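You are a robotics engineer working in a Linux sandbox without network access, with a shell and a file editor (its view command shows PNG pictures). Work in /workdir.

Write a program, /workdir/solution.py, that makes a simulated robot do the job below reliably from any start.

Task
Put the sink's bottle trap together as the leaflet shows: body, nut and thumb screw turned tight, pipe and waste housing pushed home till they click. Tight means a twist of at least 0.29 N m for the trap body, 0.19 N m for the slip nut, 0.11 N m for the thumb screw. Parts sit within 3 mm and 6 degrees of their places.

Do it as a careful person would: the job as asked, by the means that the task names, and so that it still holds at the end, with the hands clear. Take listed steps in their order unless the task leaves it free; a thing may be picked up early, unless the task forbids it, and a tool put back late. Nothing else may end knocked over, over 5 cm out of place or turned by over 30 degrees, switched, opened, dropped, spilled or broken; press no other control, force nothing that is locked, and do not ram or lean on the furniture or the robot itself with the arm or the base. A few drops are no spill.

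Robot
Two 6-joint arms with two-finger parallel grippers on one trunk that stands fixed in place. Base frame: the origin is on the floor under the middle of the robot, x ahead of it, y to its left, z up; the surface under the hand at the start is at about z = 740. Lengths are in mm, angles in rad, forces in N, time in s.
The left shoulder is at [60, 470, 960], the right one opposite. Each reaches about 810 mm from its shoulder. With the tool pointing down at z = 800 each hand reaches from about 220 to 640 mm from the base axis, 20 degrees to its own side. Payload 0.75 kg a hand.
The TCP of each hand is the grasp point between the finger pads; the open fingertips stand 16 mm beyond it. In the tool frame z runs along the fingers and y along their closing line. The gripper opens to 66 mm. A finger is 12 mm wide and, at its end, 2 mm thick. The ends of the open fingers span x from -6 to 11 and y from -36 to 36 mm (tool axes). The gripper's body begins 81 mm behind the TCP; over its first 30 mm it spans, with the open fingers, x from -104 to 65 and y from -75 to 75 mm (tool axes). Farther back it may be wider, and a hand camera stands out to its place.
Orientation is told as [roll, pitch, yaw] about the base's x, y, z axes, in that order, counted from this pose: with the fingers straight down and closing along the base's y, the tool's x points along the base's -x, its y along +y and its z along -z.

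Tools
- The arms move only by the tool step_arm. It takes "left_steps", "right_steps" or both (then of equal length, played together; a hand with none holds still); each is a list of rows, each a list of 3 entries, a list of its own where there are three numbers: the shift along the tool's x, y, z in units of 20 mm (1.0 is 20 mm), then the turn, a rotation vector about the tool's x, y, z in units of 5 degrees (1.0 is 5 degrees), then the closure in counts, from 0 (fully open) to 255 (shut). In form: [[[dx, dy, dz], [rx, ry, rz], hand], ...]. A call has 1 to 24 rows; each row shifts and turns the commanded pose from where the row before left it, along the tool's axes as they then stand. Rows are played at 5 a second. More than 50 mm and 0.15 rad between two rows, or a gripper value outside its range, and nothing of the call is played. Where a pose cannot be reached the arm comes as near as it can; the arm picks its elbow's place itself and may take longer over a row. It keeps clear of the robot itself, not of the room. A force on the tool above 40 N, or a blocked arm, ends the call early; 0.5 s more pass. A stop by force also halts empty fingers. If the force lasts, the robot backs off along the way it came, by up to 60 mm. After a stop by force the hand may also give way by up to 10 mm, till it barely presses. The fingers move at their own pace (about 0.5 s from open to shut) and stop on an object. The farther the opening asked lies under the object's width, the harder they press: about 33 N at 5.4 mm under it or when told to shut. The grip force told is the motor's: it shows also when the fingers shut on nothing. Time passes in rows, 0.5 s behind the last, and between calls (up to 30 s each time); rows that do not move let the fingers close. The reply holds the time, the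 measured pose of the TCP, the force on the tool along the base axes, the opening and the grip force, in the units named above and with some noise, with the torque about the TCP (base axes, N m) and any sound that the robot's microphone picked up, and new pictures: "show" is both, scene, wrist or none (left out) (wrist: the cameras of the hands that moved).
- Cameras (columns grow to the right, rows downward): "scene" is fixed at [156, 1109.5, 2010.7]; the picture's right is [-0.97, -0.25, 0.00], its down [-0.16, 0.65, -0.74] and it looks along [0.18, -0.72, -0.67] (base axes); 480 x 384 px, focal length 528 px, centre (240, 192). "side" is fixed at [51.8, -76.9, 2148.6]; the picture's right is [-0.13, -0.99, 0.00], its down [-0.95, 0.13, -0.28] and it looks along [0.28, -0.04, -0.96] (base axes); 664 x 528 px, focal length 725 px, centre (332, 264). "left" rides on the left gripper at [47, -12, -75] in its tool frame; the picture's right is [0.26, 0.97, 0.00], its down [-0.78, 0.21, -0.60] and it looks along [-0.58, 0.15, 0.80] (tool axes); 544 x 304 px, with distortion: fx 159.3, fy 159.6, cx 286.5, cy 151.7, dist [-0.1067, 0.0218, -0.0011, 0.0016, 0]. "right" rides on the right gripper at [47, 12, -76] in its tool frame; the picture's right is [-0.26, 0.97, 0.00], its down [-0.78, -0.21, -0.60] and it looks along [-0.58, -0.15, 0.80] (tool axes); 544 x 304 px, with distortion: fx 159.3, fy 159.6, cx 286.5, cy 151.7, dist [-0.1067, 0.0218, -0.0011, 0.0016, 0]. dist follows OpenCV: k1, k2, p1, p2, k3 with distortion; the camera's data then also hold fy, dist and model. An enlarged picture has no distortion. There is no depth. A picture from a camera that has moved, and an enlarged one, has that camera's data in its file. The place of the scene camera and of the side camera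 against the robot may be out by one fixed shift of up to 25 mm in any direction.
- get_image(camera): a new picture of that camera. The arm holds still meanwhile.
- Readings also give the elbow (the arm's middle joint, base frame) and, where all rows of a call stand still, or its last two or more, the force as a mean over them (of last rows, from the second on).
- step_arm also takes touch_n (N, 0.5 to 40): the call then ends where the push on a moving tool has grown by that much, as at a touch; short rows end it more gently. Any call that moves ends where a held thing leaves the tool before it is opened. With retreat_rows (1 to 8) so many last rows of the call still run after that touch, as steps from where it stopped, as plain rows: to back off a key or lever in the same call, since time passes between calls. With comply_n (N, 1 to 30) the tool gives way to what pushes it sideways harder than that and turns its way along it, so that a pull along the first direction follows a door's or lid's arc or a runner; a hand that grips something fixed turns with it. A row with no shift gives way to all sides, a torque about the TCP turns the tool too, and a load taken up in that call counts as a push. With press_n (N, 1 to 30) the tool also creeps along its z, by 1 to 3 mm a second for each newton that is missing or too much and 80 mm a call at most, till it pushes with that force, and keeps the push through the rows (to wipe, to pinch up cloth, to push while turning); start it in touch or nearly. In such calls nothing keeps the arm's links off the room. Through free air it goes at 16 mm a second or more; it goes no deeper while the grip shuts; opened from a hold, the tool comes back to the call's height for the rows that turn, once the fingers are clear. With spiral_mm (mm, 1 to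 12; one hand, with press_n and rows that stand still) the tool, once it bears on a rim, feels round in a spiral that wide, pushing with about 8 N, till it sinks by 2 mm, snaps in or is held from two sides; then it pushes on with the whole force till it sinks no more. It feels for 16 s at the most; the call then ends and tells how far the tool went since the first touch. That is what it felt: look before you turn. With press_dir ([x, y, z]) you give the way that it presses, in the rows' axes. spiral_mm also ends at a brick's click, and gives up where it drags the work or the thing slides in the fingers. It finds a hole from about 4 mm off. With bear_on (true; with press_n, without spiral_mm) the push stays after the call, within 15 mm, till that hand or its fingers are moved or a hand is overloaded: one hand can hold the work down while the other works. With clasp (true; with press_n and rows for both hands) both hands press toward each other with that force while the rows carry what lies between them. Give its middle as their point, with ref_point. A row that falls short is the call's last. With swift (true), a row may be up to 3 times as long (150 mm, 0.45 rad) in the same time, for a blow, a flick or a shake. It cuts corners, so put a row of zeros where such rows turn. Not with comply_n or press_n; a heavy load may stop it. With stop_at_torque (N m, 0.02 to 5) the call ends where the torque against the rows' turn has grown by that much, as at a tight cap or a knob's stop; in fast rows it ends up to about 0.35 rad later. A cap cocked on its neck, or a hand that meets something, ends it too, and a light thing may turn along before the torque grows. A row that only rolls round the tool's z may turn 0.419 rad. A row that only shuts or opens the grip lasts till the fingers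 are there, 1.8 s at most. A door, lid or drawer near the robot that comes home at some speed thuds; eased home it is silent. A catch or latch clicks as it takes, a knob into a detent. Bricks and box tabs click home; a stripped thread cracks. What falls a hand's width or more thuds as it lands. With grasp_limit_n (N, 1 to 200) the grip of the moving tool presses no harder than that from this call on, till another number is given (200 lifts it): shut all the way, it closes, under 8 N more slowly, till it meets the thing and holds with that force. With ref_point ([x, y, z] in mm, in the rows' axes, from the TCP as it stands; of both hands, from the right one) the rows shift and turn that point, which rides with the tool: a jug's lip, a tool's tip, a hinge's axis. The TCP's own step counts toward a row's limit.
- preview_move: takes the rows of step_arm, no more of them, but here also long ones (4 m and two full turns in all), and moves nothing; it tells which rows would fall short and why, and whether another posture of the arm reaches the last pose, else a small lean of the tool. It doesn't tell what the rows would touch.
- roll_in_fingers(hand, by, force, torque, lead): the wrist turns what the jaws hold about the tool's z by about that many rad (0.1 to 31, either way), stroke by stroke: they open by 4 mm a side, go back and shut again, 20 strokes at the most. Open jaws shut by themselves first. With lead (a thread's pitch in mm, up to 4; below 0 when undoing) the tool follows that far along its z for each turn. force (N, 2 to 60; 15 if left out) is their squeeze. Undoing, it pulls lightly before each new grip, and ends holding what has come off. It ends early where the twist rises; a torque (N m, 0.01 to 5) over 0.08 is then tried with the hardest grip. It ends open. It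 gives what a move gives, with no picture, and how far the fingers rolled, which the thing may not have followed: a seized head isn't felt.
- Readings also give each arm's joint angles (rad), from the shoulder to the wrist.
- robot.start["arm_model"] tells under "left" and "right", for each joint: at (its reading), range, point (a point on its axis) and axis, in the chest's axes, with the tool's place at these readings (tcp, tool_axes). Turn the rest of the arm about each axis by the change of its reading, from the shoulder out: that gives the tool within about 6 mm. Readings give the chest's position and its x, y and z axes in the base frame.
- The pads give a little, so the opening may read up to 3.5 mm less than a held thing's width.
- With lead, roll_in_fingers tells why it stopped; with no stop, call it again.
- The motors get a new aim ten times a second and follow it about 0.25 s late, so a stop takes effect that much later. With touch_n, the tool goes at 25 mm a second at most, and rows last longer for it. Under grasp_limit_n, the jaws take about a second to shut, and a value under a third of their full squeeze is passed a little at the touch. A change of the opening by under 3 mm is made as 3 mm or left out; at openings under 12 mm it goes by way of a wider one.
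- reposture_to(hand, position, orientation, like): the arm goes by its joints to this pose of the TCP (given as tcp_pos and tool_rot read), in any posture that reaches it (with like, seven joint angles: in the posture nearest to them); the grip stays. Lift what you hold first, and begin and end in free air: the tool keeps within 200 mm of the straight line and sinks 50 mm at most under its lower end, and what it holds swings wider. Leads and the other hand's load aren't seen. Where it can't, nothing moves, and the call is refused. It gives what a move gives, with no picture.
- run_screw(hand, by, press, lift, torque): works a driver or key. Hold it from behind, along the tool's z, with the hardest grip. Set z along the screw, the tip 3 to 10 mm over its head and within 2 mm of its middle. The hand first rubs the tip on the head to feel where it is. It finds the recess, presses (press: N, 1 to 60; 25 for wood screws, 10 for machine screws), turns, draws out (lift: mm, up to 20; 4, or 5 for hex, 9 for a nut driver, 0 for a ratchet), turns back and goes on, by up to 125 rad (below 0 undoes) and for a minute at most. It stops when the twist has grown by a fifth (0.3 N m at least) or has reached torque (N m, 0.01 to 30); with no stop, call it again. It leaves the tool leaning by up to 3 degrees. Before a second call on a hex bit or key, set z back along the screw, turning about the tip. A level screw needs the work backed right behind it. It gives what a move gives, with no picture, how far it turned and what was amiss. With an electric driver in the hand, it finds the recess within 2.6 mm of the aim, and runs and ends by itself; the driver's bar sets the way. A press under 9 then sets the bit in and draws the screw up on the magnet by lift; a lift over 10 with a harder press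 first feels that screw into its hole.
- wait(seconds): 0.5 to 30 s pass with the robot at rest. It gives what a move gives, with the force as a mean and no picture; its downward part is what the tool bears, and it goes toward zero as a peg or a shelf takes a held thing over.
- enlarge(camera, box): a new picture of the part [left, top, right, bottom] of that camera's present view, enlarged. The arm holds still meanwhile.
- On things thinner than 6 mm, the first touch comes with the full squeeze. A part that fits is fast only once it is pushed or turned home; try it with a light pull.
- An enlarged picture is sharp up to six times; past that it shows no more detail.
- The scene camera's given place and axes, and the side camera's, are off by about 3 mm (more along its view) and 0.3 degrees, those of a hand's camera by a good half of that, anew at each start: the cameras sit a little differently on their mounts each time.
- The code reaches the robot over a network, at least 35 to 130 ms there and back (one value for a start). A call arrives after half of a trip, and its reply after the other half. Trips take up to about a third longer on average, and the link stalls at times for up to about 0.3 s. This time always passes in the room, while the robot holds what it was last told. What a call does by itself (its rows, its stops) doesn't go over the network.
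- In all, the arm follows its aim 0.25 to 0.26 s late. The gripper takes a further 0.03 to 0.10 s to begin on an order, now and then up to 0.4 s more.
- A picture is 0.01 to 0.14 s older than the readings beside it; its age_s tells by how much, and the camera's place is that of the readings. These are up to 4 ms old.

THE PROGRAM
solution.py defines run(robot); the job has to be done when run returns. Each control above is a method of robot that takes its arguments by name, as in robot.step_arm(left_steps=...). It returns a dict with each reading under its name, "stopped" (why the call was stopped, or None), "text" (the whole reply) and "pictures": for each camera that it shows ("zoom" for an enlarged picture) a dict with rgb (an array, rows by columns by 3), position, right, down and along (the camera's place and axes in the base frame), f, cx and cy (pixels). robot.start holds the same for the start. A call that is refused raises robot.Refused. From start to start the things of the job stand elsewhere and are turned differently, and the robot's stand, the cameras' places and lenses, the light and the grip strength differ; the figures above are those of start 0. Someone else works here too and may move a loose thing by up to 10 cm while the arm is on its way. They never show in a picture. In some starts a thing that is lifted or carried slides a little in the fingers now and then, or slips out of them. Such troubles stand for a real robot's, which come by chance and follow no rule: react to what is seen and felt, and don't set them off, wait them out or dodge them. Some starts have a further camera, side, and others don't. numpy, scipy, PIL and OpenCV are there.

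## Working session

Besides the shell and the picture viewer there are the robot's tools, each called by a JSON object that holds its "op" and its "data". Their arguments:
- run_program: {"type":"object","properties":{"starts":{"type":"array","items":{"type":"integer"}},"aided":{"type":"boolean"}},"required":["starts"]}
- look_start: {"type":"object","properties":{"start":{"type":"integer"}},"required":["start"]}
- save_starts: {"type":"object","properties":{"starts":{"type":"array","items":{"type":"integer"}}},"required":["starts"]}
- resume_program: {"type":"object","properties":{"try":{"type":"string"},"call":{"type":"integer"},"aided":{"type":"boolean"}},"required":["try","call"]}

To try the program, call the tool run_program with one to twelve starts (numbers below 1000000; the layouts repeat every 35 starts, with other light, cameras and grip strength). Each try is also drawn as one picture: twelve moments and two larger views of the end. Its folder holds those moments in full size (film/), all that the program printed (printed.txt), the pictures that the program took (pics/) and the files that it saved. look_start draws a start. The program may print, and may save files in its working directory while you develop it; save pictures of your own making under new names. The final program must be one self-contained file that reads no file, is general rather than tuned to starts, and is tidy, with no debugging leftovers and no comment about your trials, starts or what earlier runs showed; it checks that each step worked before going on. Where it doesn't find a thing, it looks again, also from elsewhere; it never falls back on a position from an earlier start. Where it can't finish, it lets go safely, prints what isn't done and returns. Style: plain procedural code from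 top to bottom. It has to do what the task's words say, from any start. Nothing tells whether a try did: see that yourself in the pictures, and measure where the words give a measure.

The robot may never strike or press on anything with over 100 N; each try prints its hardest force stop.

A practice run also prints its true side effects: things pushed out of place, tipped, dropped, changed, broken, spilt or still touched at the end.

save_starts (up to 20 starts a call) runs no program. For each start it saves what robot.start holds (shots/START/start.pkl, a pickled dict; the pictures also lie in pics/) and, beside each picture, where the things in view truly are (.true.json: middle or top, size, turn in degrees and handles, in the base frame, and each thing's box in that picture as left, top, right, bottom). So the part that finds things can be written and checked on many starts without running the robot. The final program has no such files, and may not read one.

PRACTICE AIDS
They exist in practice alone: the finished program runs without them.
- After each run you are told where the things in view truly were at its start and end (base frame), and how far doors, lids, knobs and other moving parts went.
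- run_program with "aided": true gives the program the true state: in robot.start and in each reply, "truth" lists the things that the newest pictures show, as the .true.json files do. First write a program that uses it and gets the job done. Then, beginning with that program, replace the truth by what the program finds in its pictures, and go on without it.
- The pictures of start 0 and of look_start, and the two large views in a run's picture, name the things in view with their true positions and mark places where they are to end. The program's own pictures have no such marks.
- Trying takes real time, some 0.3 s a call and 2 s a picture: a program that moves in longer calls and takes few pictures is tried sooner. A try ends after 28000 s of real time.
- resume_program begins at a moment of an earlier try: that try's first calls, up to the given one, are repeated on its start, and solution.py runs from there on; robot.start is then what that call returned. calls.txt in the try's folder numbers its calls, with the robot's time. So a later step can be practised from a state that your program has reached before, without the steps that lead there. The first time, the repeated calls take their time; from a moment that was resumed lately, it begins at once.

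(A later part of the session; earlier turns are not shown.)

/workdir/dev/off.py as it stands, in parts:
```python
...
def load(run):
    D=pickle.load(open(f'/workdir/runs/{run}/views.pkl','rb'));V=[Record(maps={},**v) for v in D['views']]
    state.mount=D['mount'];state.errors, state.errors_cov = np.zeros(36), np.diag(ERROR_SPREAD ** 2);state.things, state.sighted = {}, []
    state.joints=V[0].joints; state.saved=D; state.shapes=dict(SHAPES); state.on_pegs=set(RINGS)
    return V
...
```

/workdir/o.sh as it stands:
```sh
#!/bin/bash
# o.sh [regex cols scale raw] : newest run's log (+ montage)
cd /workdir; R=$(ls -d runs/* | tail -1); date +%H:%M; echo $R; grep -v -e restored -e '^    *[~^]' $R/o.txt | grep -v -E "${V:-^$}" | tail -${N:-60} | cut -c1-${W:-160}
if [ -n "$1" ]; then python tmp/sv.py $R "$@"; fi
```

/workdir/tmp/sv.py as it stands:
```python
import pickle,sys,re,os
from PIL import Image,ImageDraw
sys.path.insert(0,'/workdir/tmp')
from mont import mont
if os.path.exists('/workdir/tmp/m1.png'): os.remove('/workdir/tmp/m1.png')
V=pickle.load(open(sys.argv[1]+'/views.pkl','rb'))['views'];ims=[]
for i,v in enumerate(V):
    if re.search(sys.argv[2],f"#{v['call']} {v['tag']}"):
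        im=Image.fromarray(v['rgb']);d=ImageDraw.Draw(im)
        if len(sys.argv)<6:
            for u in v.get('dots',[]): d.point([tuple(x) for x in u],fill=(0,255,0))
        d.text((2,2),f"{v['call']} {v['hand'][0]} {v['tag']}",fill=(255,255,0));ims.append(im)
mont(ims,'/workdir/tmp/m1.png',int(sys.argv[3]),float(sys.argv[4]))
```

```bash
cd /workdir; V='back_off' N=60 W=170 ./o.sh 'screw' 5 0.5
```

```text
15:29
runs/072_start0
#1418 r steer 4 steps HIT rad 0.5 tan -0.5 z 11.3 F [4.9, 11.7, 8.3] reach 536
#1419 r sight ok s0.80 h0.51 x0 s0.80 h0.50 x0 screw at [319.4  -2.1 928.8] tilt 1.1 in hand [ 1.8 -0.2 38.8] axis [ -0.4  -0.7 -57.3]
#1419 r sight ok s0.72 h0.77 x2 s0.73 h0.77 x0 bowl at [319.9  -1.4 753.5] tilt 0.2
#1434 r steer 7 steps HIT rad 0.8 tan 0.5 z 3.5 F [5.8, 11.1, 9.4] reach 536
[ -0.1    0.1  167.53]
   T screw [321.0, -2.0, 939.0] yaw -169.0 tilt 2 z [920.0, 958.0] strainer [321.0, -2.0, 934.0] yaw -81.0 tilt 3 z [926.0, 942.0]
== checkpoint screwlow call 1436 t 1766.3
   T screw [319.0, -4.0, 939.0] yaw -120.0 tilt 2 z [919.0, 958.0] housing [319.0, -3.0, 917.0] yaw 140.0 tilt 2 z [896.0, 938.0]
#1442 r sight ok s0.82 h0.50 x1 s0.82 h0.50 x0 screw at [317.3  -3.2 920. ] tilt 3.1 in hand [ 1.8 -0.3 38.7] axis [ -0.2  -0.5 -57.3]
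#1442 r sight ok new s0.62 h0.68 x84 s0.77 h0.65 x3 bowl at [317.3   0.9 753.8] tilt 1.4
[ -0.32   0.23 166.29]
#1445 r sight ok s0.79 h1.00 x1 s0.80 h1.00 x0 screw at [318.   -3.5 919.2] tilt 1.7
#1445 r steer 0 steps ok rad -1.9 tan 0.5 z -1.8 F [0.7, 3.2, 2.0] reach 532
#1451 stroke False drag 0.04 -1.18:0.13 0.49:0.09 2.16:0.09 2.65:0.13 w 22.2
   T screw [320.0, -3.0, 938.0] yaw -76.0 tilt 2 z [919.0, 957.0] housing [320.0, -2.0, 917.0] yaw 140.0 tilt 2 z [896.0, 938.0]
#1455 r sight ok s0.77 h1.00 x0 s0.77 h1.00 x0 screw at [318.5  -2.8 918.4] tilt 2.5
#1468 stroke False drag 0.11 -1.18:0.09 0.49:0.11 2.16:0.12 2.65:0.06 w 22.5
   T screw [320.0, -4.0, 937.0] yaw -31.0 tilt 4 z [918.0, 957.0] housing [320.0, -3.0, 917.0] yaw 139.0 tilt 4 z [895.0, 939.0]
#1472 r sight ok s0.78 h1.00 x1 s0.77 h1.00 x0 screw at [319.2  -3.5 918. ] tilt 3.3
#1477 r steer 5 steps ok rad -1.1 tan 0.2 z -0.2 F [7.0, 11.8, 2.1] reach 532
#1483 stroke False drag 0.06 -1.18:0.10 0.49:0.13 2.17:0.12 2.66:0.11 w 22.0
   T screw [321.0, -5.0, 937.0] yaw 11.0 tilt 5 z [917.0, 957.0] housing [321.0, -3.0, 918.0] yaw 138.0 tilt 5 z [894.0, 941.0]
#1487 r sight ok s0.74 h1.00 x0 s0.74 h1.00 x1 screw at [320.2  -4.7 917.6] tilt 3.6
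#1500 r steer 13 steps ok rad 0.2 tan -0.6 z -1.8 F [4.5, 9.4, 2.3] reach 531
#1506 stroke False drag 0.06 -1.18:0.09 0.50:0.15 2.17:0.11 2.65:0.12 w 22.5
   T screw [322.0, -5.0, 936.0] yaw 58.0 tilt 6 z [916.0, 956.0] housing [321.0, -3.0, 918.0] yaw 137.0 tilt 6 z [894.0, 941.0]
#1510 r sight ok s0.76 h1.00 x1 s0.76 h1.00 x0 screw at [320.2  -4.6 916.9] tilt 4.6
#1510 r steer 0 steps ok rad -3.4 tan -3.4 z -1.4 F [-1.4, -3.1, -1.5] reach 531
#1516 stroke False drag 0.1 -1.17:0.09 0.50:0.10 2.17:0.15 2.65:0.15 w 22.0
   T screw [321.0, -5.0, 935.0] yaw 101.0 tilt 6 z [915.0, 955.0] housing [321.0, -3.0, 917.0] yaw 137.0 tilt 6 z [894.0, 941.0]
#1520 r sight ok s0.75 h1.00 x0 s0.76 h1.00 x0 screw at [320.   -4.2 916. ] tilt 5.0
#1521 r steer 1 steps ok rad -0.2 tan -1.2 z 0.5 F [1.4, 2.8, 0.0] reach 531
#1527 stroke False drag 0.07 -1.17:0.16 0.50:0.16 2.16:0.20 2.65:0.35 w 22.2
   T screw [321.0, -6.0, 934.0] yaw 164.0 tilt 6 z [914.0, 954.0] housing [321.0, -4.0, 917.0] yaw 134.0 tilt 6 z [894.0, 941.0]
#1531 r sight ok s0.77 h1.00 x0 s0.77 h1.00 x0 screw at [319.3  -4.8 914.9] tilt 5.2
#1537 r steer 6 steps ok rad 1.3 tan 0.6 z -0.3 F [6.0, 7.4, 3.9] reach 530
   !! 1540 stopped in row 5 (right hand): the torque grew by the amount asked
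#1541 stroke True drag 0.06 -2.59:-0.26 -2.59:0.28 w 22.2
   T screw [320.0, -5.0, 934.0] yaw 163.0 tilt 5 z [915.0, 954.0] housing [320.0, -4.0, 917.0] yaw 134.0 tilt 5 z [894.0, 941.0]
== checkpoint screwtight call 1543 t 2002.2
-2.56 0.4 22.2
-2.53 0.44 22.2
-2.5 0.41 22.2
-2.47 0.43 22.2
-2.44 0.44 22.2
-2.41 0.51 22.2
-2.38 0.39 22.2
-2.35 0.45 22.2
   T screw [319.0, -5.0, 934.0] yaw 155.0 tilt 4 z [914.0, 954.0] housing [319.0, -4.0, 917.0] yaw 132.0 tilt 4 z [895.0, 940.0] body [319.0, 15.0, 827.0] yaw 96.0 tilt 4
#1565 r sight ok s0.71 h0.96 x10 s0.72 h0.96 x3 bowl at [319.2   7.8 752.3] tilt 0.1
#1565 r sight ok s0.77 h1.00 x4 s0.77 h1.00 x4 screw at [318.9   7.4 914.5] tilt 0.4
#1567 r sight ok s0.65 h0.96 x5 bowl at [319.3   8.  751.4] tilt 0.1
#1567 r sight ok s0.81 h0.75 x1 s0.81 h0.75 x0 screw at [319.1   7.9 913.7] tilt 0.7
seat [  0.2  -0.  162.3] tilt 0.7 bowl [319.3   8.  751.4]
```

View /workdir/tmp/m1.png

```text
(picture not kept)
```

```bash
cd /workdir; cp -r src tmp/src_072; cat src/7_steps.py | sed -n '1,200p' | grep -n "^def " ; sed -n '/^def stand_on_board/,/^def sight_both/p' src/7_steps.py | head -20; ls shots/0 shots/0/pics; python -c "
import json;print(json.load(open('/workdir/shots/0/pics/000_scene.true.json')))" | cut -c1-700
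```

```text
13:def upright(name):
18:def stack_pose():
23:def stand_on_board(spread):
29:def spot_cost(name, spot):
36:def taking_cost(name, pose, pitches):
44:def fetch(name, pitches, place):
65:def sight_both(name, base):
74:def foot_on(name, base):
78:def bring_over(name, base="bowl", wrist=0.0):
96:def lower(name, height, base="bowl", bear=4):
102:def insert(name, height, inside, base="bowl"):
119:def seat_of(name):
134:def reach_over(name, point, yaw, opening):
143:def coax(name, seat):
155:def press_down(name, seat, opening, force):
165:def centre(name, seat):
174:def add_to_stack(name):
186:def sweep_gap(joints, centre):
195:def side_grip(heights, work, lift=0.0):
def stand_on_board(spread):
    """Starts a new belief that the stack stands level on the board, about where it was last believed."""
    pose = stack_pose()
    state.things["bowl"] = new_thing("bowl", shift((BOARD_TOP - pose[2, 3]) * Z) @ pose, [spread, spread, .7, .008, .008, .1])


def spot_cost(name, spot):
    """How ill a spot suits for leaving a part there for the worker."""
    near_stack = max(0, 125 - norm((spot - stack_pose()[:3, 3])[:2]))
    awkward = max(0, reach(WORKER, spot) - 490, 330 - reach(WORKER, spot))
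    return (awkward / 70) ** 2 + near_stack / 50 + norm(spot - middle_of(state.things[name])) / 1000


def taking_cost(name, pose, pitches):
    """How hard it would be for the worker to take the part if it lay at this pose."""
    thing, state.things[name] = state.things[name], new_thing(name, pose, NUDGED)
    found = usable_grips(WORKER, name, pitches)
    state.things[name] = thing
    return found[0].cost if found else np.inf

shots/0:
pics
start.pkl

shots/0/pics:
000_left.json
000_left.png
000_left.true.json
000_right.json
000_right.png
000_right.true.json
000_scene.json
000_scene.png
000_scene.true.json
000_side.json
000_side.png
000_side.true.json
{'time_s': 0.0, 'things': [{'name': 'trap bowl', 'centre': [441.0, -137.0, 773.0], 'size': [58.0, 58.0, 43.0], 'yaw': -108.0, 'tilt': 0, 'foot_top_z': [752.0, 795.0], 'box': [240, 200, 256, 219]}, {'name': 'bowl seal', 'centre': [396.0, -16.0, 763.0], 'size': [57.0, 57.0, 3.0], 'yaw': -90.0, 'tilt': 0, 'foot_top_z': [762.0, 765.0], 'box': [244, 233, 262, 247]}, {'name': 'pipe washer', 'centre': [396.0, 74.0, 765.0], 'size': [41.0, 41.0, 6.0], 'yaw': -90.0, 'tilt': 0, 'foot_top_z': [762.0, 768.0], 'box': [240, 255, 254, 266]}, {'name': 'waste gasket', 'centre': [397.0, -276.0, 764.0], 'size': [57.0, 57.0, 4.0], 'yaw': -90.0, 'tilt': 0, 'foot_top_z': [762.0, 766.0]}, {'name': 'waste strainer',
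```

```bash
cd /workdir && wc -l src/*.py dev/*.py
```

```text
   196 src/1_geometry.py
   227 src/2_parts.py
   198 src/3a_vision.py
   140 src/3b_finding.py
   185 src/4_motion.py
   212 src/5_looking.py
   378 src/6_handling.py
   312 src/7_steps.py
    42 dev/base0.py
   121 dev/dbg.py
    30 dev/e1.py
    10 dev/e2.py
    14 dev/e3.py
    30 dev/e4.py
    22 dev/e5.py
    22 dev/e6.py
    20 dev/e7.py
     8 dev/e8.py
    15 dev/ed.py
   102 dev/kin.py
    20 dev/off.py
   116 dev/vis.py
    16 dev/x.py
  2436 total
```

```bash
cd /workdir && cat src/1_geometry.py src/2_parts.py
```

```text
"""Puts the bottle trap together in the leaflet's order.

The hand cameras find the parts by fitting their outlines. Every fit also refines a model of
each arm's own errors, so that the arms can be steered by their joint readings.
Lengths are in mm, angles in rad, poses are 4x4 matrices.
"""
import itertools
from types import SimpleNamespace as Record

import cv2
import numpy as np
from numpy.linalg import norm
from scipy.spatial import ConvexHull

# ---------------------------------------------------------------- geometry

X, Y, Z = np.eye(3)
PI = np.pi


def rot(vector):
    return cv2.Rodrigues(np.array(vector, float))[0]


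def rotvec(matrix):
    return cv2.Rodrigues(np.array(matrix[:3, :3]))[0].ravel()


def frame(turn=np.eye(3), place=(0, 0, 0)):
    pose = np.eye(4)
    pose[:3, :3], pose[:3, 3] = turn, place
    return pose


def shift(vector):
    return frame(place=vector)


def inv(pose):
    return frame(pose[:3, :3].T, -pose[:3, 3] @ pose[:3, :3])


def apply(pose, points):
    return np.asarray(points) @ pose[:3, :3].T + pose[:3, 3]


def unit(vector):
    return vector / (norm(vector, axis=-1, keepdims=True) + 1e-12)


def skew(v):
    return np.array([[0, -v[2], v[1]], [v[2], 0, -v[0]], [-v[1], v[0], 0]])


def angle(a, b):
    return np.arccos(np.clip(unit(a) @ unit(b), -1, 1))


def swing(a, b):
    """The shortest turn that takes direction a to b."""
    return rot(unit(np.cross(a, b)) * angle(a, b))


def heading(yaw):
    return np.array([np.cos(yaw), np.sin(yaw), 0])


def twisted(pose, twist, about):
    """The pose shifted by twist[:3] and turned by twist[3:] about a point."""
    turn = rot(twist[3:])
    return frame(turn, about + twist[:3] - turn @ about) @ pose


def twist_to(a, b):
    """The twist about pose a's origin that leads to pose b."""
    return np.r_[b[:3, 3] - a[:3, 3], rotvec(b @ inv(a))]


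def between(a, b, count):
    """So many poses that lead evenly from a to b."""
    return [twisted(a, twist_to(a, b) * (k + 1) / count, a[:3, 3]) for k in range(count)]


def carry_twist(source, target):
    """Maps a twist about one point to the same motion told about another point."""
    matrix = np.eye(6)
    matrix[:3, 3:] = skew(source - target)
    return matrix


def turn_twist(turn):
    matrix = np.zeros((6, 6))
    matrix[:3, :3] = matrix[3:, 3:] = turn
    return matrix


def pointing(yaw, tilt=0.0, spin=0.0):
    """Tool axes: fingers down, then raised by tilt toward yaw, then rolled by spin."""
    return rot(Z * yaw) @ rot(Y * (PI - tilt)) @ rot(Z * spin)


# ---------------------------------------------------------------- the arms

HANDS = ("left", "right")
HELPER, WORKER = HANDS
OTHER = {"left": "right", "right": "left"}
SIDE = {"left": 1, "right": -1}
SHOULDER = {hand: np.array([60.0, 470 * SIDE[hand], 960]) for hand in HANDS}
JOINT_AXES = (2, 1, 1, 2, 1, 2)
LINKS = np.array([[0, 0, 0], [59.55, 0, 300], [0, 0, 0], [0, 0, 300], [0, 0, 0], [0, 0, 199.75]])
JOINT_LOW = np.array([-3.0, -1.75, 0.42, -2.95, -1.75, -3.0])
JOINT_HIGH = np.array([3.0, 1.20, 3.05, 2.95, 2.15, 3.0])

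# An arm's errors: joint offsets, shift and turn of its foot, shift and turn of its camera.
ERROR_SPREAD = np.tile([.02, .015, .015, .04, .02, .04] + [3] * 3 + [.01] * 3 + [2] * 3 + [.008] * 3, 2)
ERROR_SLOT = {"left": slice(0, 18), "right": slice(18, 36)}

state = Record()


def chain(hand, joints):
    """The tool's pose by the motors' readings, and each joint's axis and place."""
    turn, place, axes, places = np.eye(3), SHOULDER[hand], [], []
    for value, axis, link in zip(joints, JOINT_AXES, LINKS):
        axes.append(turn[:, axis])
        places.append(place)
        turn = turn @ rot((X, Y, Z)[axis] * value)
        place = place + turn @ link
    return frame(turn, place), np.array(axes), np.array(places)


def read_pose(hand, joints):
    return chain(hand, joints)[0]


def jacobian(hand, joints):
    pose, axes, places = chain(hand, joints)
    return np.vstack([np.cross(axes, pose[:3, 3] - places).T, axes.T])


def read_joints(hand, pose):
    """The joints at which the motors would read this pose; None out of reach. For level fingers the wrist bends up."""
    wrist = apply(pose, -LINKS[5]) - SHOULDER[hand]
    upper, fore, crank = norm(LINKS[1]), norm(LINKS[3]), np.arctan2(LINKS[1, 0], LINKS[1, 2])
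    cosine = (wrist @ wrist - upper ** 2 - fore ** 2) / (2 * upper * fore)
    if abs(cosine) > 1:
        return None
    bend = np.arccos(cosine)
    waist = np.arctan2(wrist[1], wrist[0])
    lean = np.arctan2(norm(wrist[:2]), wrist[2]) - np.arctan2(fore * np.sin(bend), upper + fore * cosine)
    m = (rot(Z * waist) @ rot(Y * (lean + bend))).T @ pose[:3, :3]
    sign = 1 if pose[2, 2] < -.33 else -1
    return np.array([waist, lean - crank, bend + crank, np.arctan2(sign * m[1, 2], sign * m[0, 2]),
                     sign * np.arccos(np.clip(m[2, 2], -1, 1)), np.arctan2(sign * m[2, 1], -sign * m[2, 0])])


def joints_near(hand, joints, pose, hold):
    """The joints that read this pose, found from close ones; hold weighs keeping to those."""
    now, scale = read_pose(hand, joints), np.repeat([1 / 200, 1], 3)
    miss = np.r_[pose[:3, 3] - now[:3, 3], rotvec(pose @ inv(now))] * scale
    system = np.vstack([jacobian(hand, joints) * scale[:, None], hold * np.eye(6)])
    return joints + np.linalg.lstsq(system, np.r_[miss, np.zeros(6)], rcond=None)[0]


def foot_pose(hand):
    return twisted(np.eye(4), state.errors[ERROR_SLOT[hand]][6:12], SHOULDER[hand])


def tool_pose(hand, joints=None):
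    """Where the tool truly is at these joint readings."""
    joints = state.joints[hand] if joints is None else joints
    return foot_pose(hand) @ read_pose(hand, joints + state.errors[ERROR_SLOT[hand]][:6])


def joints_for(hand, pose):
    """The joint readings that truly put the tool at this pose; None where there are none."""
    joints = read_joints(hand, inv(foot_pose(hand)) @ pose)
    if joints is None:
        return None
    joints = joints - state.errors[ERROR_SLOT[hand]][:6]
    return joints if (joints > JOINT_LOW).all() and (joints < JOINT_HIGH).all() and abs(joints[4]) > .25 else None


def camera_mount(hand):
    mount = state.mount[hand]
    return twisted(mount, state.errors[ERROR_SLOT[hand]][12:], mount[:3, 3])


def bearing(hand, place):
    return np.arctan2(place[1] - SHOULDER[hand][1], place[0] - SHOULDER[hand][0])


def reach(hand, place):
    return norm((place - SHOULDER[hand])[:2])


# ---------------------------------------------------------------- the parts' shapes

TABLE_TOP, BOARD_TOP = 740.0, 752.0

# Sections of the round parts: radius, height, and whether that corner shows as an edge
# (-1: neither it nor the side that follows is a real outline).
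PROFILES = {
    "bowl": [(0, 0, 0), (26, 0, 1), (26, 27, 0), (29, 27, 1), (29, 30, 1), (24.3, 30, 0), (24.3, 41.2, 1),
             (23, 43, 1), (20.9, 43, 1), (20.9, 3, 0), (0, 3, 0)],
    "seal": [(25, 0, 0), (28.5, 0, 1), (28.5, 3, 1), (25, 3, 1)],
    "body": [(25.4, 0, 1), (28.5, 0, 1), (28.5, 14.2, 1), (27.8, 14.2, 0), (27.7, 59.7, 1), (25.6, 61.7, 1),
             (23.1, 61.7, 0), (23.1, 78, 1), (20.7, 78, 1), (20.7, 75.7, 0), (16.4, 75.7, 1), (16.4, 58, 0),
             (24.7, 58, 0)],
    "washer": [(16.4, 0, 0), (20.5, 0, 1), (20.5, 6, 1), (17.5, 6, 1), (16.4, 5, 1)],
    "nut": [(24.2, 0, 1), (27.5, 0, 1), (27.5, 18, 1), (26.5, 19, 0), (18, 19, 1), (16.4, 18, 0), (16.4, 16, 1),
            (24.2, 16, 0)],
    "pipe": [(13, 0, 1), (15, 0, 1), (16, 1.2, 1), (16, 67, 0), (19, 67, 1), (19, 71, 1), (16, 71, 0),
             (16, 83.8, 1), (15, 85, 1), (13, 85, 1)],
    "housing": [(16.7, 0, 0), (19.8, 0, 1), (19.8, 18.4, 0), (28.5, 27, 1), (28.5, 36, 1), (21.2, 36, 0),
                (21.2, 38, 1), (20.4, 39, 1), (18.2, 39, 1), (18.2, 20, 0)],
    "gasket": [(22, 0, 1), (28.5, 0, 1), (28.5, 4, 1), (22, 4, 1)],
    "strainer": [(3.8, 0, 0), (17, 0, 1), (17, 9.5, 0), (29, 9.5, 1), (29, 11, 0), (28.2, 12, 1), (16.4, 12, 1),
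                 (15.6, 11, 0), (15.6, 2, 0), (3.8, 2, 1)],
    "screw": [(0, 0, 0), (2, 0, 1), (3, 1, 0), (3, 14, 0), (7, 14, 1), (7, 25, 0), (12, 25, 1), (12, 36.2, 1),
              (11, 37, 1), (0, 37, 0)],
    "block": [(3.7, 0, 0), (15, 0, -1), (15, 16, 0), (3.7, 16, 1)],
    **{ring + " peg": [(0, 0, 0), (radius, 0, 0), (radius, 12, 0), (radius - 1, 13, 1), (0, 13, 0)]
       for ring, radius in (("seal", 23.6), ("washer", 15.3), ("gasket", 20.8))},
}
FIXTURES = {"seal peg": (-60, 130), "washer peg": (-60, 220), "gasket peg": (-60, -130), "block": (-10, -310)}
BOARD_HALF = np.array([170, 380])
OUTLET = [(12.4, 20, 0), (16.1, 20, 0), (16.1, 51.6, 1), (12.4, 51.6, 1)]
BOSS = [(3, 20, 0), (7, 20, -1), (7, 28, 1), (3.3, 28, 1)]


def make_shape(pieces, lines=()):
    """Round pieces, each with its pose in the shape's frame, and straight edges."""
    pieces = [(np.array(profile, float), pose) for profile, pose in pieces]
    rims = [apply(pose, [r * heading(yaw) + z * Z for r, z, _ in profile for yaw in np.arange(16) * PI / 8])
            for profile, pose in pieces]
    points = np.vstack(rims + [np.array(line) for line in lines])
    hull = points[ConvexHull(points).vertices]
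    middle = Z * (hull[:, 2].min() + hull[:, 2].max()) / 2
    drums = [(inv(pose), np.array([(max(a[0], b[0]), a[1], b[1]) for a, b in zip(profile, profile[1:]) if b[1] > a[1]]))
             for profile, pose in pieces]
    return Record(pieces=pieces, lines=lines, hull=hull, drums=drums, middle=middle, height=hull[:, 2].max(),
                  size=norm(hull - middle, axis=1).max())


def part_shape(name):
    pieces, lines = [(PROFILES[name], np.eye(4))], []
    if name == "body":
        pieces.append((OUTLET, frame(rot(Y * PI / 2), Z * 37.7)))
    if name == "housing":
        pieces.append((BOSS, np.eye(4)))
    if name == "block":
        corners = [21.2 * heading(PI / 4 + k * PI / 2) + 16 * Z for k in range(5)]
        lines = list(zip(corners, corners[1:]))
    return make_shape(pieces, lines)


SHAPES = {name: part_shape(name) for name in PROFILES}


def ray_hits(shape, origins, ways):
    """How far along each ray it crosses the shape's faces (nan for a miss)."""
    found = []
    for profile, pose in shape.pieces:
        a, b = profile[:, :2], np.roll(profile[:, :2], -1, 0)
        flat = a[:, 1] == b[:, 1]
        slope = (b[:, 0] - a[:, 0]) / np.where(flat, 1, b[:, 1] - a[:, 1])
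        px, py, pz = apply(inv(pose), origins).T[:, :, None]
        dx, dy, dz = (ways @ pose[:3, :3]).T[:, :, None]
        r0, r1 = a[:, 0] + slope * (pz - a[:, 1]), slope * dz
        qa, qb, qc = dx * dx + dy * dy - r1 * r1, px * dx + py * dy - r0 * r1, px * px + py * py - r0 * r0
        with np.errstate(all="ignore"):
            root = np.sqrt(qb * qb - qa * qc)
            for t in ((root - qb) / qa, (-root - qb) / qa):
                z = pz + t * dz
                found.append(np.where(~flat & ((z - a[:, 1]) * (z - b[:, 1]) <= 0), t, np.nan))
            t = (a[flat, 1] - pz) / dz
            r = np.hypot(px + t * dx, py + t * dy)
            found.append(np.where((r - a[flat, 0]) * (r - b[flat, 0]) <= 0, t, np.nan))
    return np.hstack(found)


def piece_edges(profile, eye, gap):
    """Rows of point, direction and outward normal along a round piece's rims and flanks."""
    sides = np.roll(profile[:, :2], -1, 0) - profile[:, :2]
    lengths = norm(sides, axis=1)
    normals = np.c_[sides[:, 1], -sides[:, 0]] / lengths[:, None]
    rows = []
    for i, (r, z, shows) in enumerate(profile):
        if shows > 0:
            count = max(12, int(2 * PI * r / gap))
            yaw = np.arange(count) * 2 * PI / count
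            out = np.stack([np.cos(yaw), np.sin(yaw), 0 * yaw], 1)
            corner = normals[i] + normals[i - 1]
            rows.append(np.stack([r * out + z * Z, out @ skew(-Z), corner[0] * out + corner[1] * Z], 1))
        if shows >= 0 and normals[i, 0] > .3 and lengths[i] > 1.2:
            cosine = (r - normals[i, 1] / normals[i, 0] * (eye[2] - z)) / (norm(eye[:2]) + 1e-9)
            for sign in (1, -1) if abs(cosine) < 1 else ():
                out = heading(np.arctan2(eye[1], eye[0]) + sign * np.arccos(cosine))
                along = sides[i, 0] * out + sides[i, 1] * Z
                count = max(1, int(lengths[i] / gap))
                flank = np.tile([r * out + z * Z, along / lengths[i], normals[i, 0] * out + normals[i, 1] * Z],
                                (count, 1, 1))
                flank[:, 0] += (np.arange(count)[:, None] + .5) / count * along
                rows.append(flank)
    return np.concatenate(rows)


def outline(shape, pose, gap):
    """The edges that a camera sees of a shape at this pose in its frame: points, directions, weights."""
    eye = inv(pose)[:3, 3]
    rows = []
    for profile, place in shape.pieces:
        rows.append(piece_edges(profile, apply(inv(place), eye), gap) @ place[:3, :3].T)
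        rows[-1][:, 0] += place[:3, 3]
    for a, b in shape.lines:
        rows.append([[point, unit(b - a), Z] for point in np.linspace(a, b, int(norm(b - a) / gap))])
    points, ways, normals = np.concatenate(rows).transpose(1, 0, 2)
    hits = ray_hits(shape, points + .03 * normals, unit(eye - points))
    seen = ~(hits > 0).any(1)
    weights = np.where(~(hits < 0).any(1), 1, np.where((hits > -1.5).any(1), .4, .8))
    return apply(pose, points[seen]), ways[seen] @ pose[:3, :3].T, weights[seen]


# A finger's corners in the tool frame, y counted outward from its pad.
FINGER = np.array([(x, y, z) for xs, ys, z in (((-6, 8), (0, 3), 16), ((-19, 19), (2, 28), -40), ((-21, 21), (0, 42), -70))
                   for x in xs for y in ys], float)


def finger_points(width):
    """Points on the outside of each finger, the closer together the nearer its tip."""
    rims = [np.vstack([rim, (rim[:2] + rim[2:]) / 2]) for rim in FINGER.reshape(3, 4, 3)]
    points = np.vstack([rims[0] + (rims[1] - rims[0]) * part for part in (0, .07, .15, .25, .35, .5, .7, 1)] + rims[2:])
    return [(points + Y * width / 2) * [1, sign, 1] - .7 * Y for sign in (1, -1)]


# ---------------------------------------------------------------- where things are

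def new_thing(name, pose, spread, hand=None):
    """A belief about a part's pose: in the room, or in the tool frame of the hand that holds it."""
    shape = state.shapes[name]
    spread = np.array(spread, float)
    return Record(name=name, shape=shape, hand=hand, guess=pose, spread=spread, twist=np.zeros(6), sightings=[],
                  pivot=12 * Z if hand else apply(pose, shape.middle), gain=np.zeros((6, 36)), cov=np.diag(spread ** 2))


def own_pose(thing):
    return twisted(thing.guess, thing.twist, thing.pivot)


def pose_of(thing):
    return tool_pose(thing.hand) @ own_pose(thing) if thing.hand else own_pose(thing)


def middle_of(thing):
    return apply(pose_of(thing), thing.shape.middle)


def arm_effect(hand, joints, point):
    """How a point that rides on the tool moves with the arm's joint and foot errors."""
    _, axes, places = chain(hand, joints + state.errors[ERROR_SLOT[hand]][:6])
    return np.hstack([np.vstack([np.cross(axes, point - places).T, axes.T]), carry_twist(SHOULDER[hand], point)])


def expected_view(thing, view):
    """The thing's pose in a camera's frame, and how that depends on the arms' errors and its own."""
    tool = tool_pose(view.hand, view.joints[view.hand])
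    camera = tool @ camera_mount(view.hand)
    parent = tool_pose(thing.hand, view.joints[thing.hand]) if thing.hand else np.eye(4)
    pose = parent @ own_pose(thing)
    middle = apply(pose, thing.shape.middle)
    by_arms = np.zeros((6, 36))
    by_arms[:, ERROR_SLOT[view.hand]] = -np.hstack([arm_effect(view.hand, view.joints[view.hand], middle),
                                                    carry_twist(camera[:3, 3], middle) @ turn_twist(tool[:3, :3])])
    if thing.hand:
        by_arms[:, ERROR_SLOT[thing.hand]][:, :12] += arm_effect(thing.hand, view.joints[thing.hand], middle)
    by_own = carry_twist(apply(parent, thing.pivot + thing.twist[:3]), middle) @ turn_twist(parent[:3, :3])
    to_camera = turn_twist(camera[:3, :3].T)
    return inv(camera) @ pose, to_camera @ by_arms, to_camera @ by_own


def pose_gap(shape, a, b):
    """The twist about the shape's middle that leads from pose b to pose a."""
    return np.r_[apply(a, shape.middle) - apply(b, shape.middle), rotvec(a @ inv(b))]


def adjust(rounds=2):
    """Fits the arms' errors and the things' poses to all sightings so far."""
    for _ in range(rounds):
        normal, pull = np.diag(ERROR_SPREAD ** -2), -state.errors / ERROR_SPREAD ** 2
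        for thing in state.sighted:
            block, side = np.zeros((42, 42)), np.zeros(42)
            for sighting in thing.sightings:
                pose, by_arms, by_own = expected_view(thing, sighting)
                miss = sighting.offset - pose_gap(thing.shape, pose, sighting.pose)
                sighting.misfit = miss @ sighting.weight @ miss
                effect = np.hstack([by_arms, by_own])
                weighed = effect.T @ sighting.weight / (1 + sighting.age * sighting.misfit / 20)
                block += weighed @ effect
                side += weighed @ miss
                sighting.age = 1
            thing.cov = np.linalg.inv(block[36:, 36:] + np.diag(thing.spread ** -2))
            thing.gain = thing.cov @ block[36:, :36]
            step = thing.cov @ (side[36:] - thing.twist / thing.spread ** 2)
            thing.twist = thing.twist + step
            normal += block[:36, :36] - block[:36, 36:] @ thing.gain
            pull += side[:36] - block[:36, 36:] @ step
        state.errors_cov = np.linalg.inv(normal)
        step = state.errors_cov @ pull
        state.errors = state.errors + step
        for thing in state.sighted:
            thing.twist = thing.twist - thing.gain @ step


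def add_sighting(thing, sighting):
    if not thing.sightings:
        state.sighted.append(thing)
        if not thing.hand:  # Where on the table a part was expected tells nothing about the arms.
            thing.spread[:2] = 30
    thing.sightings.append(sighting)
    adjust()
```

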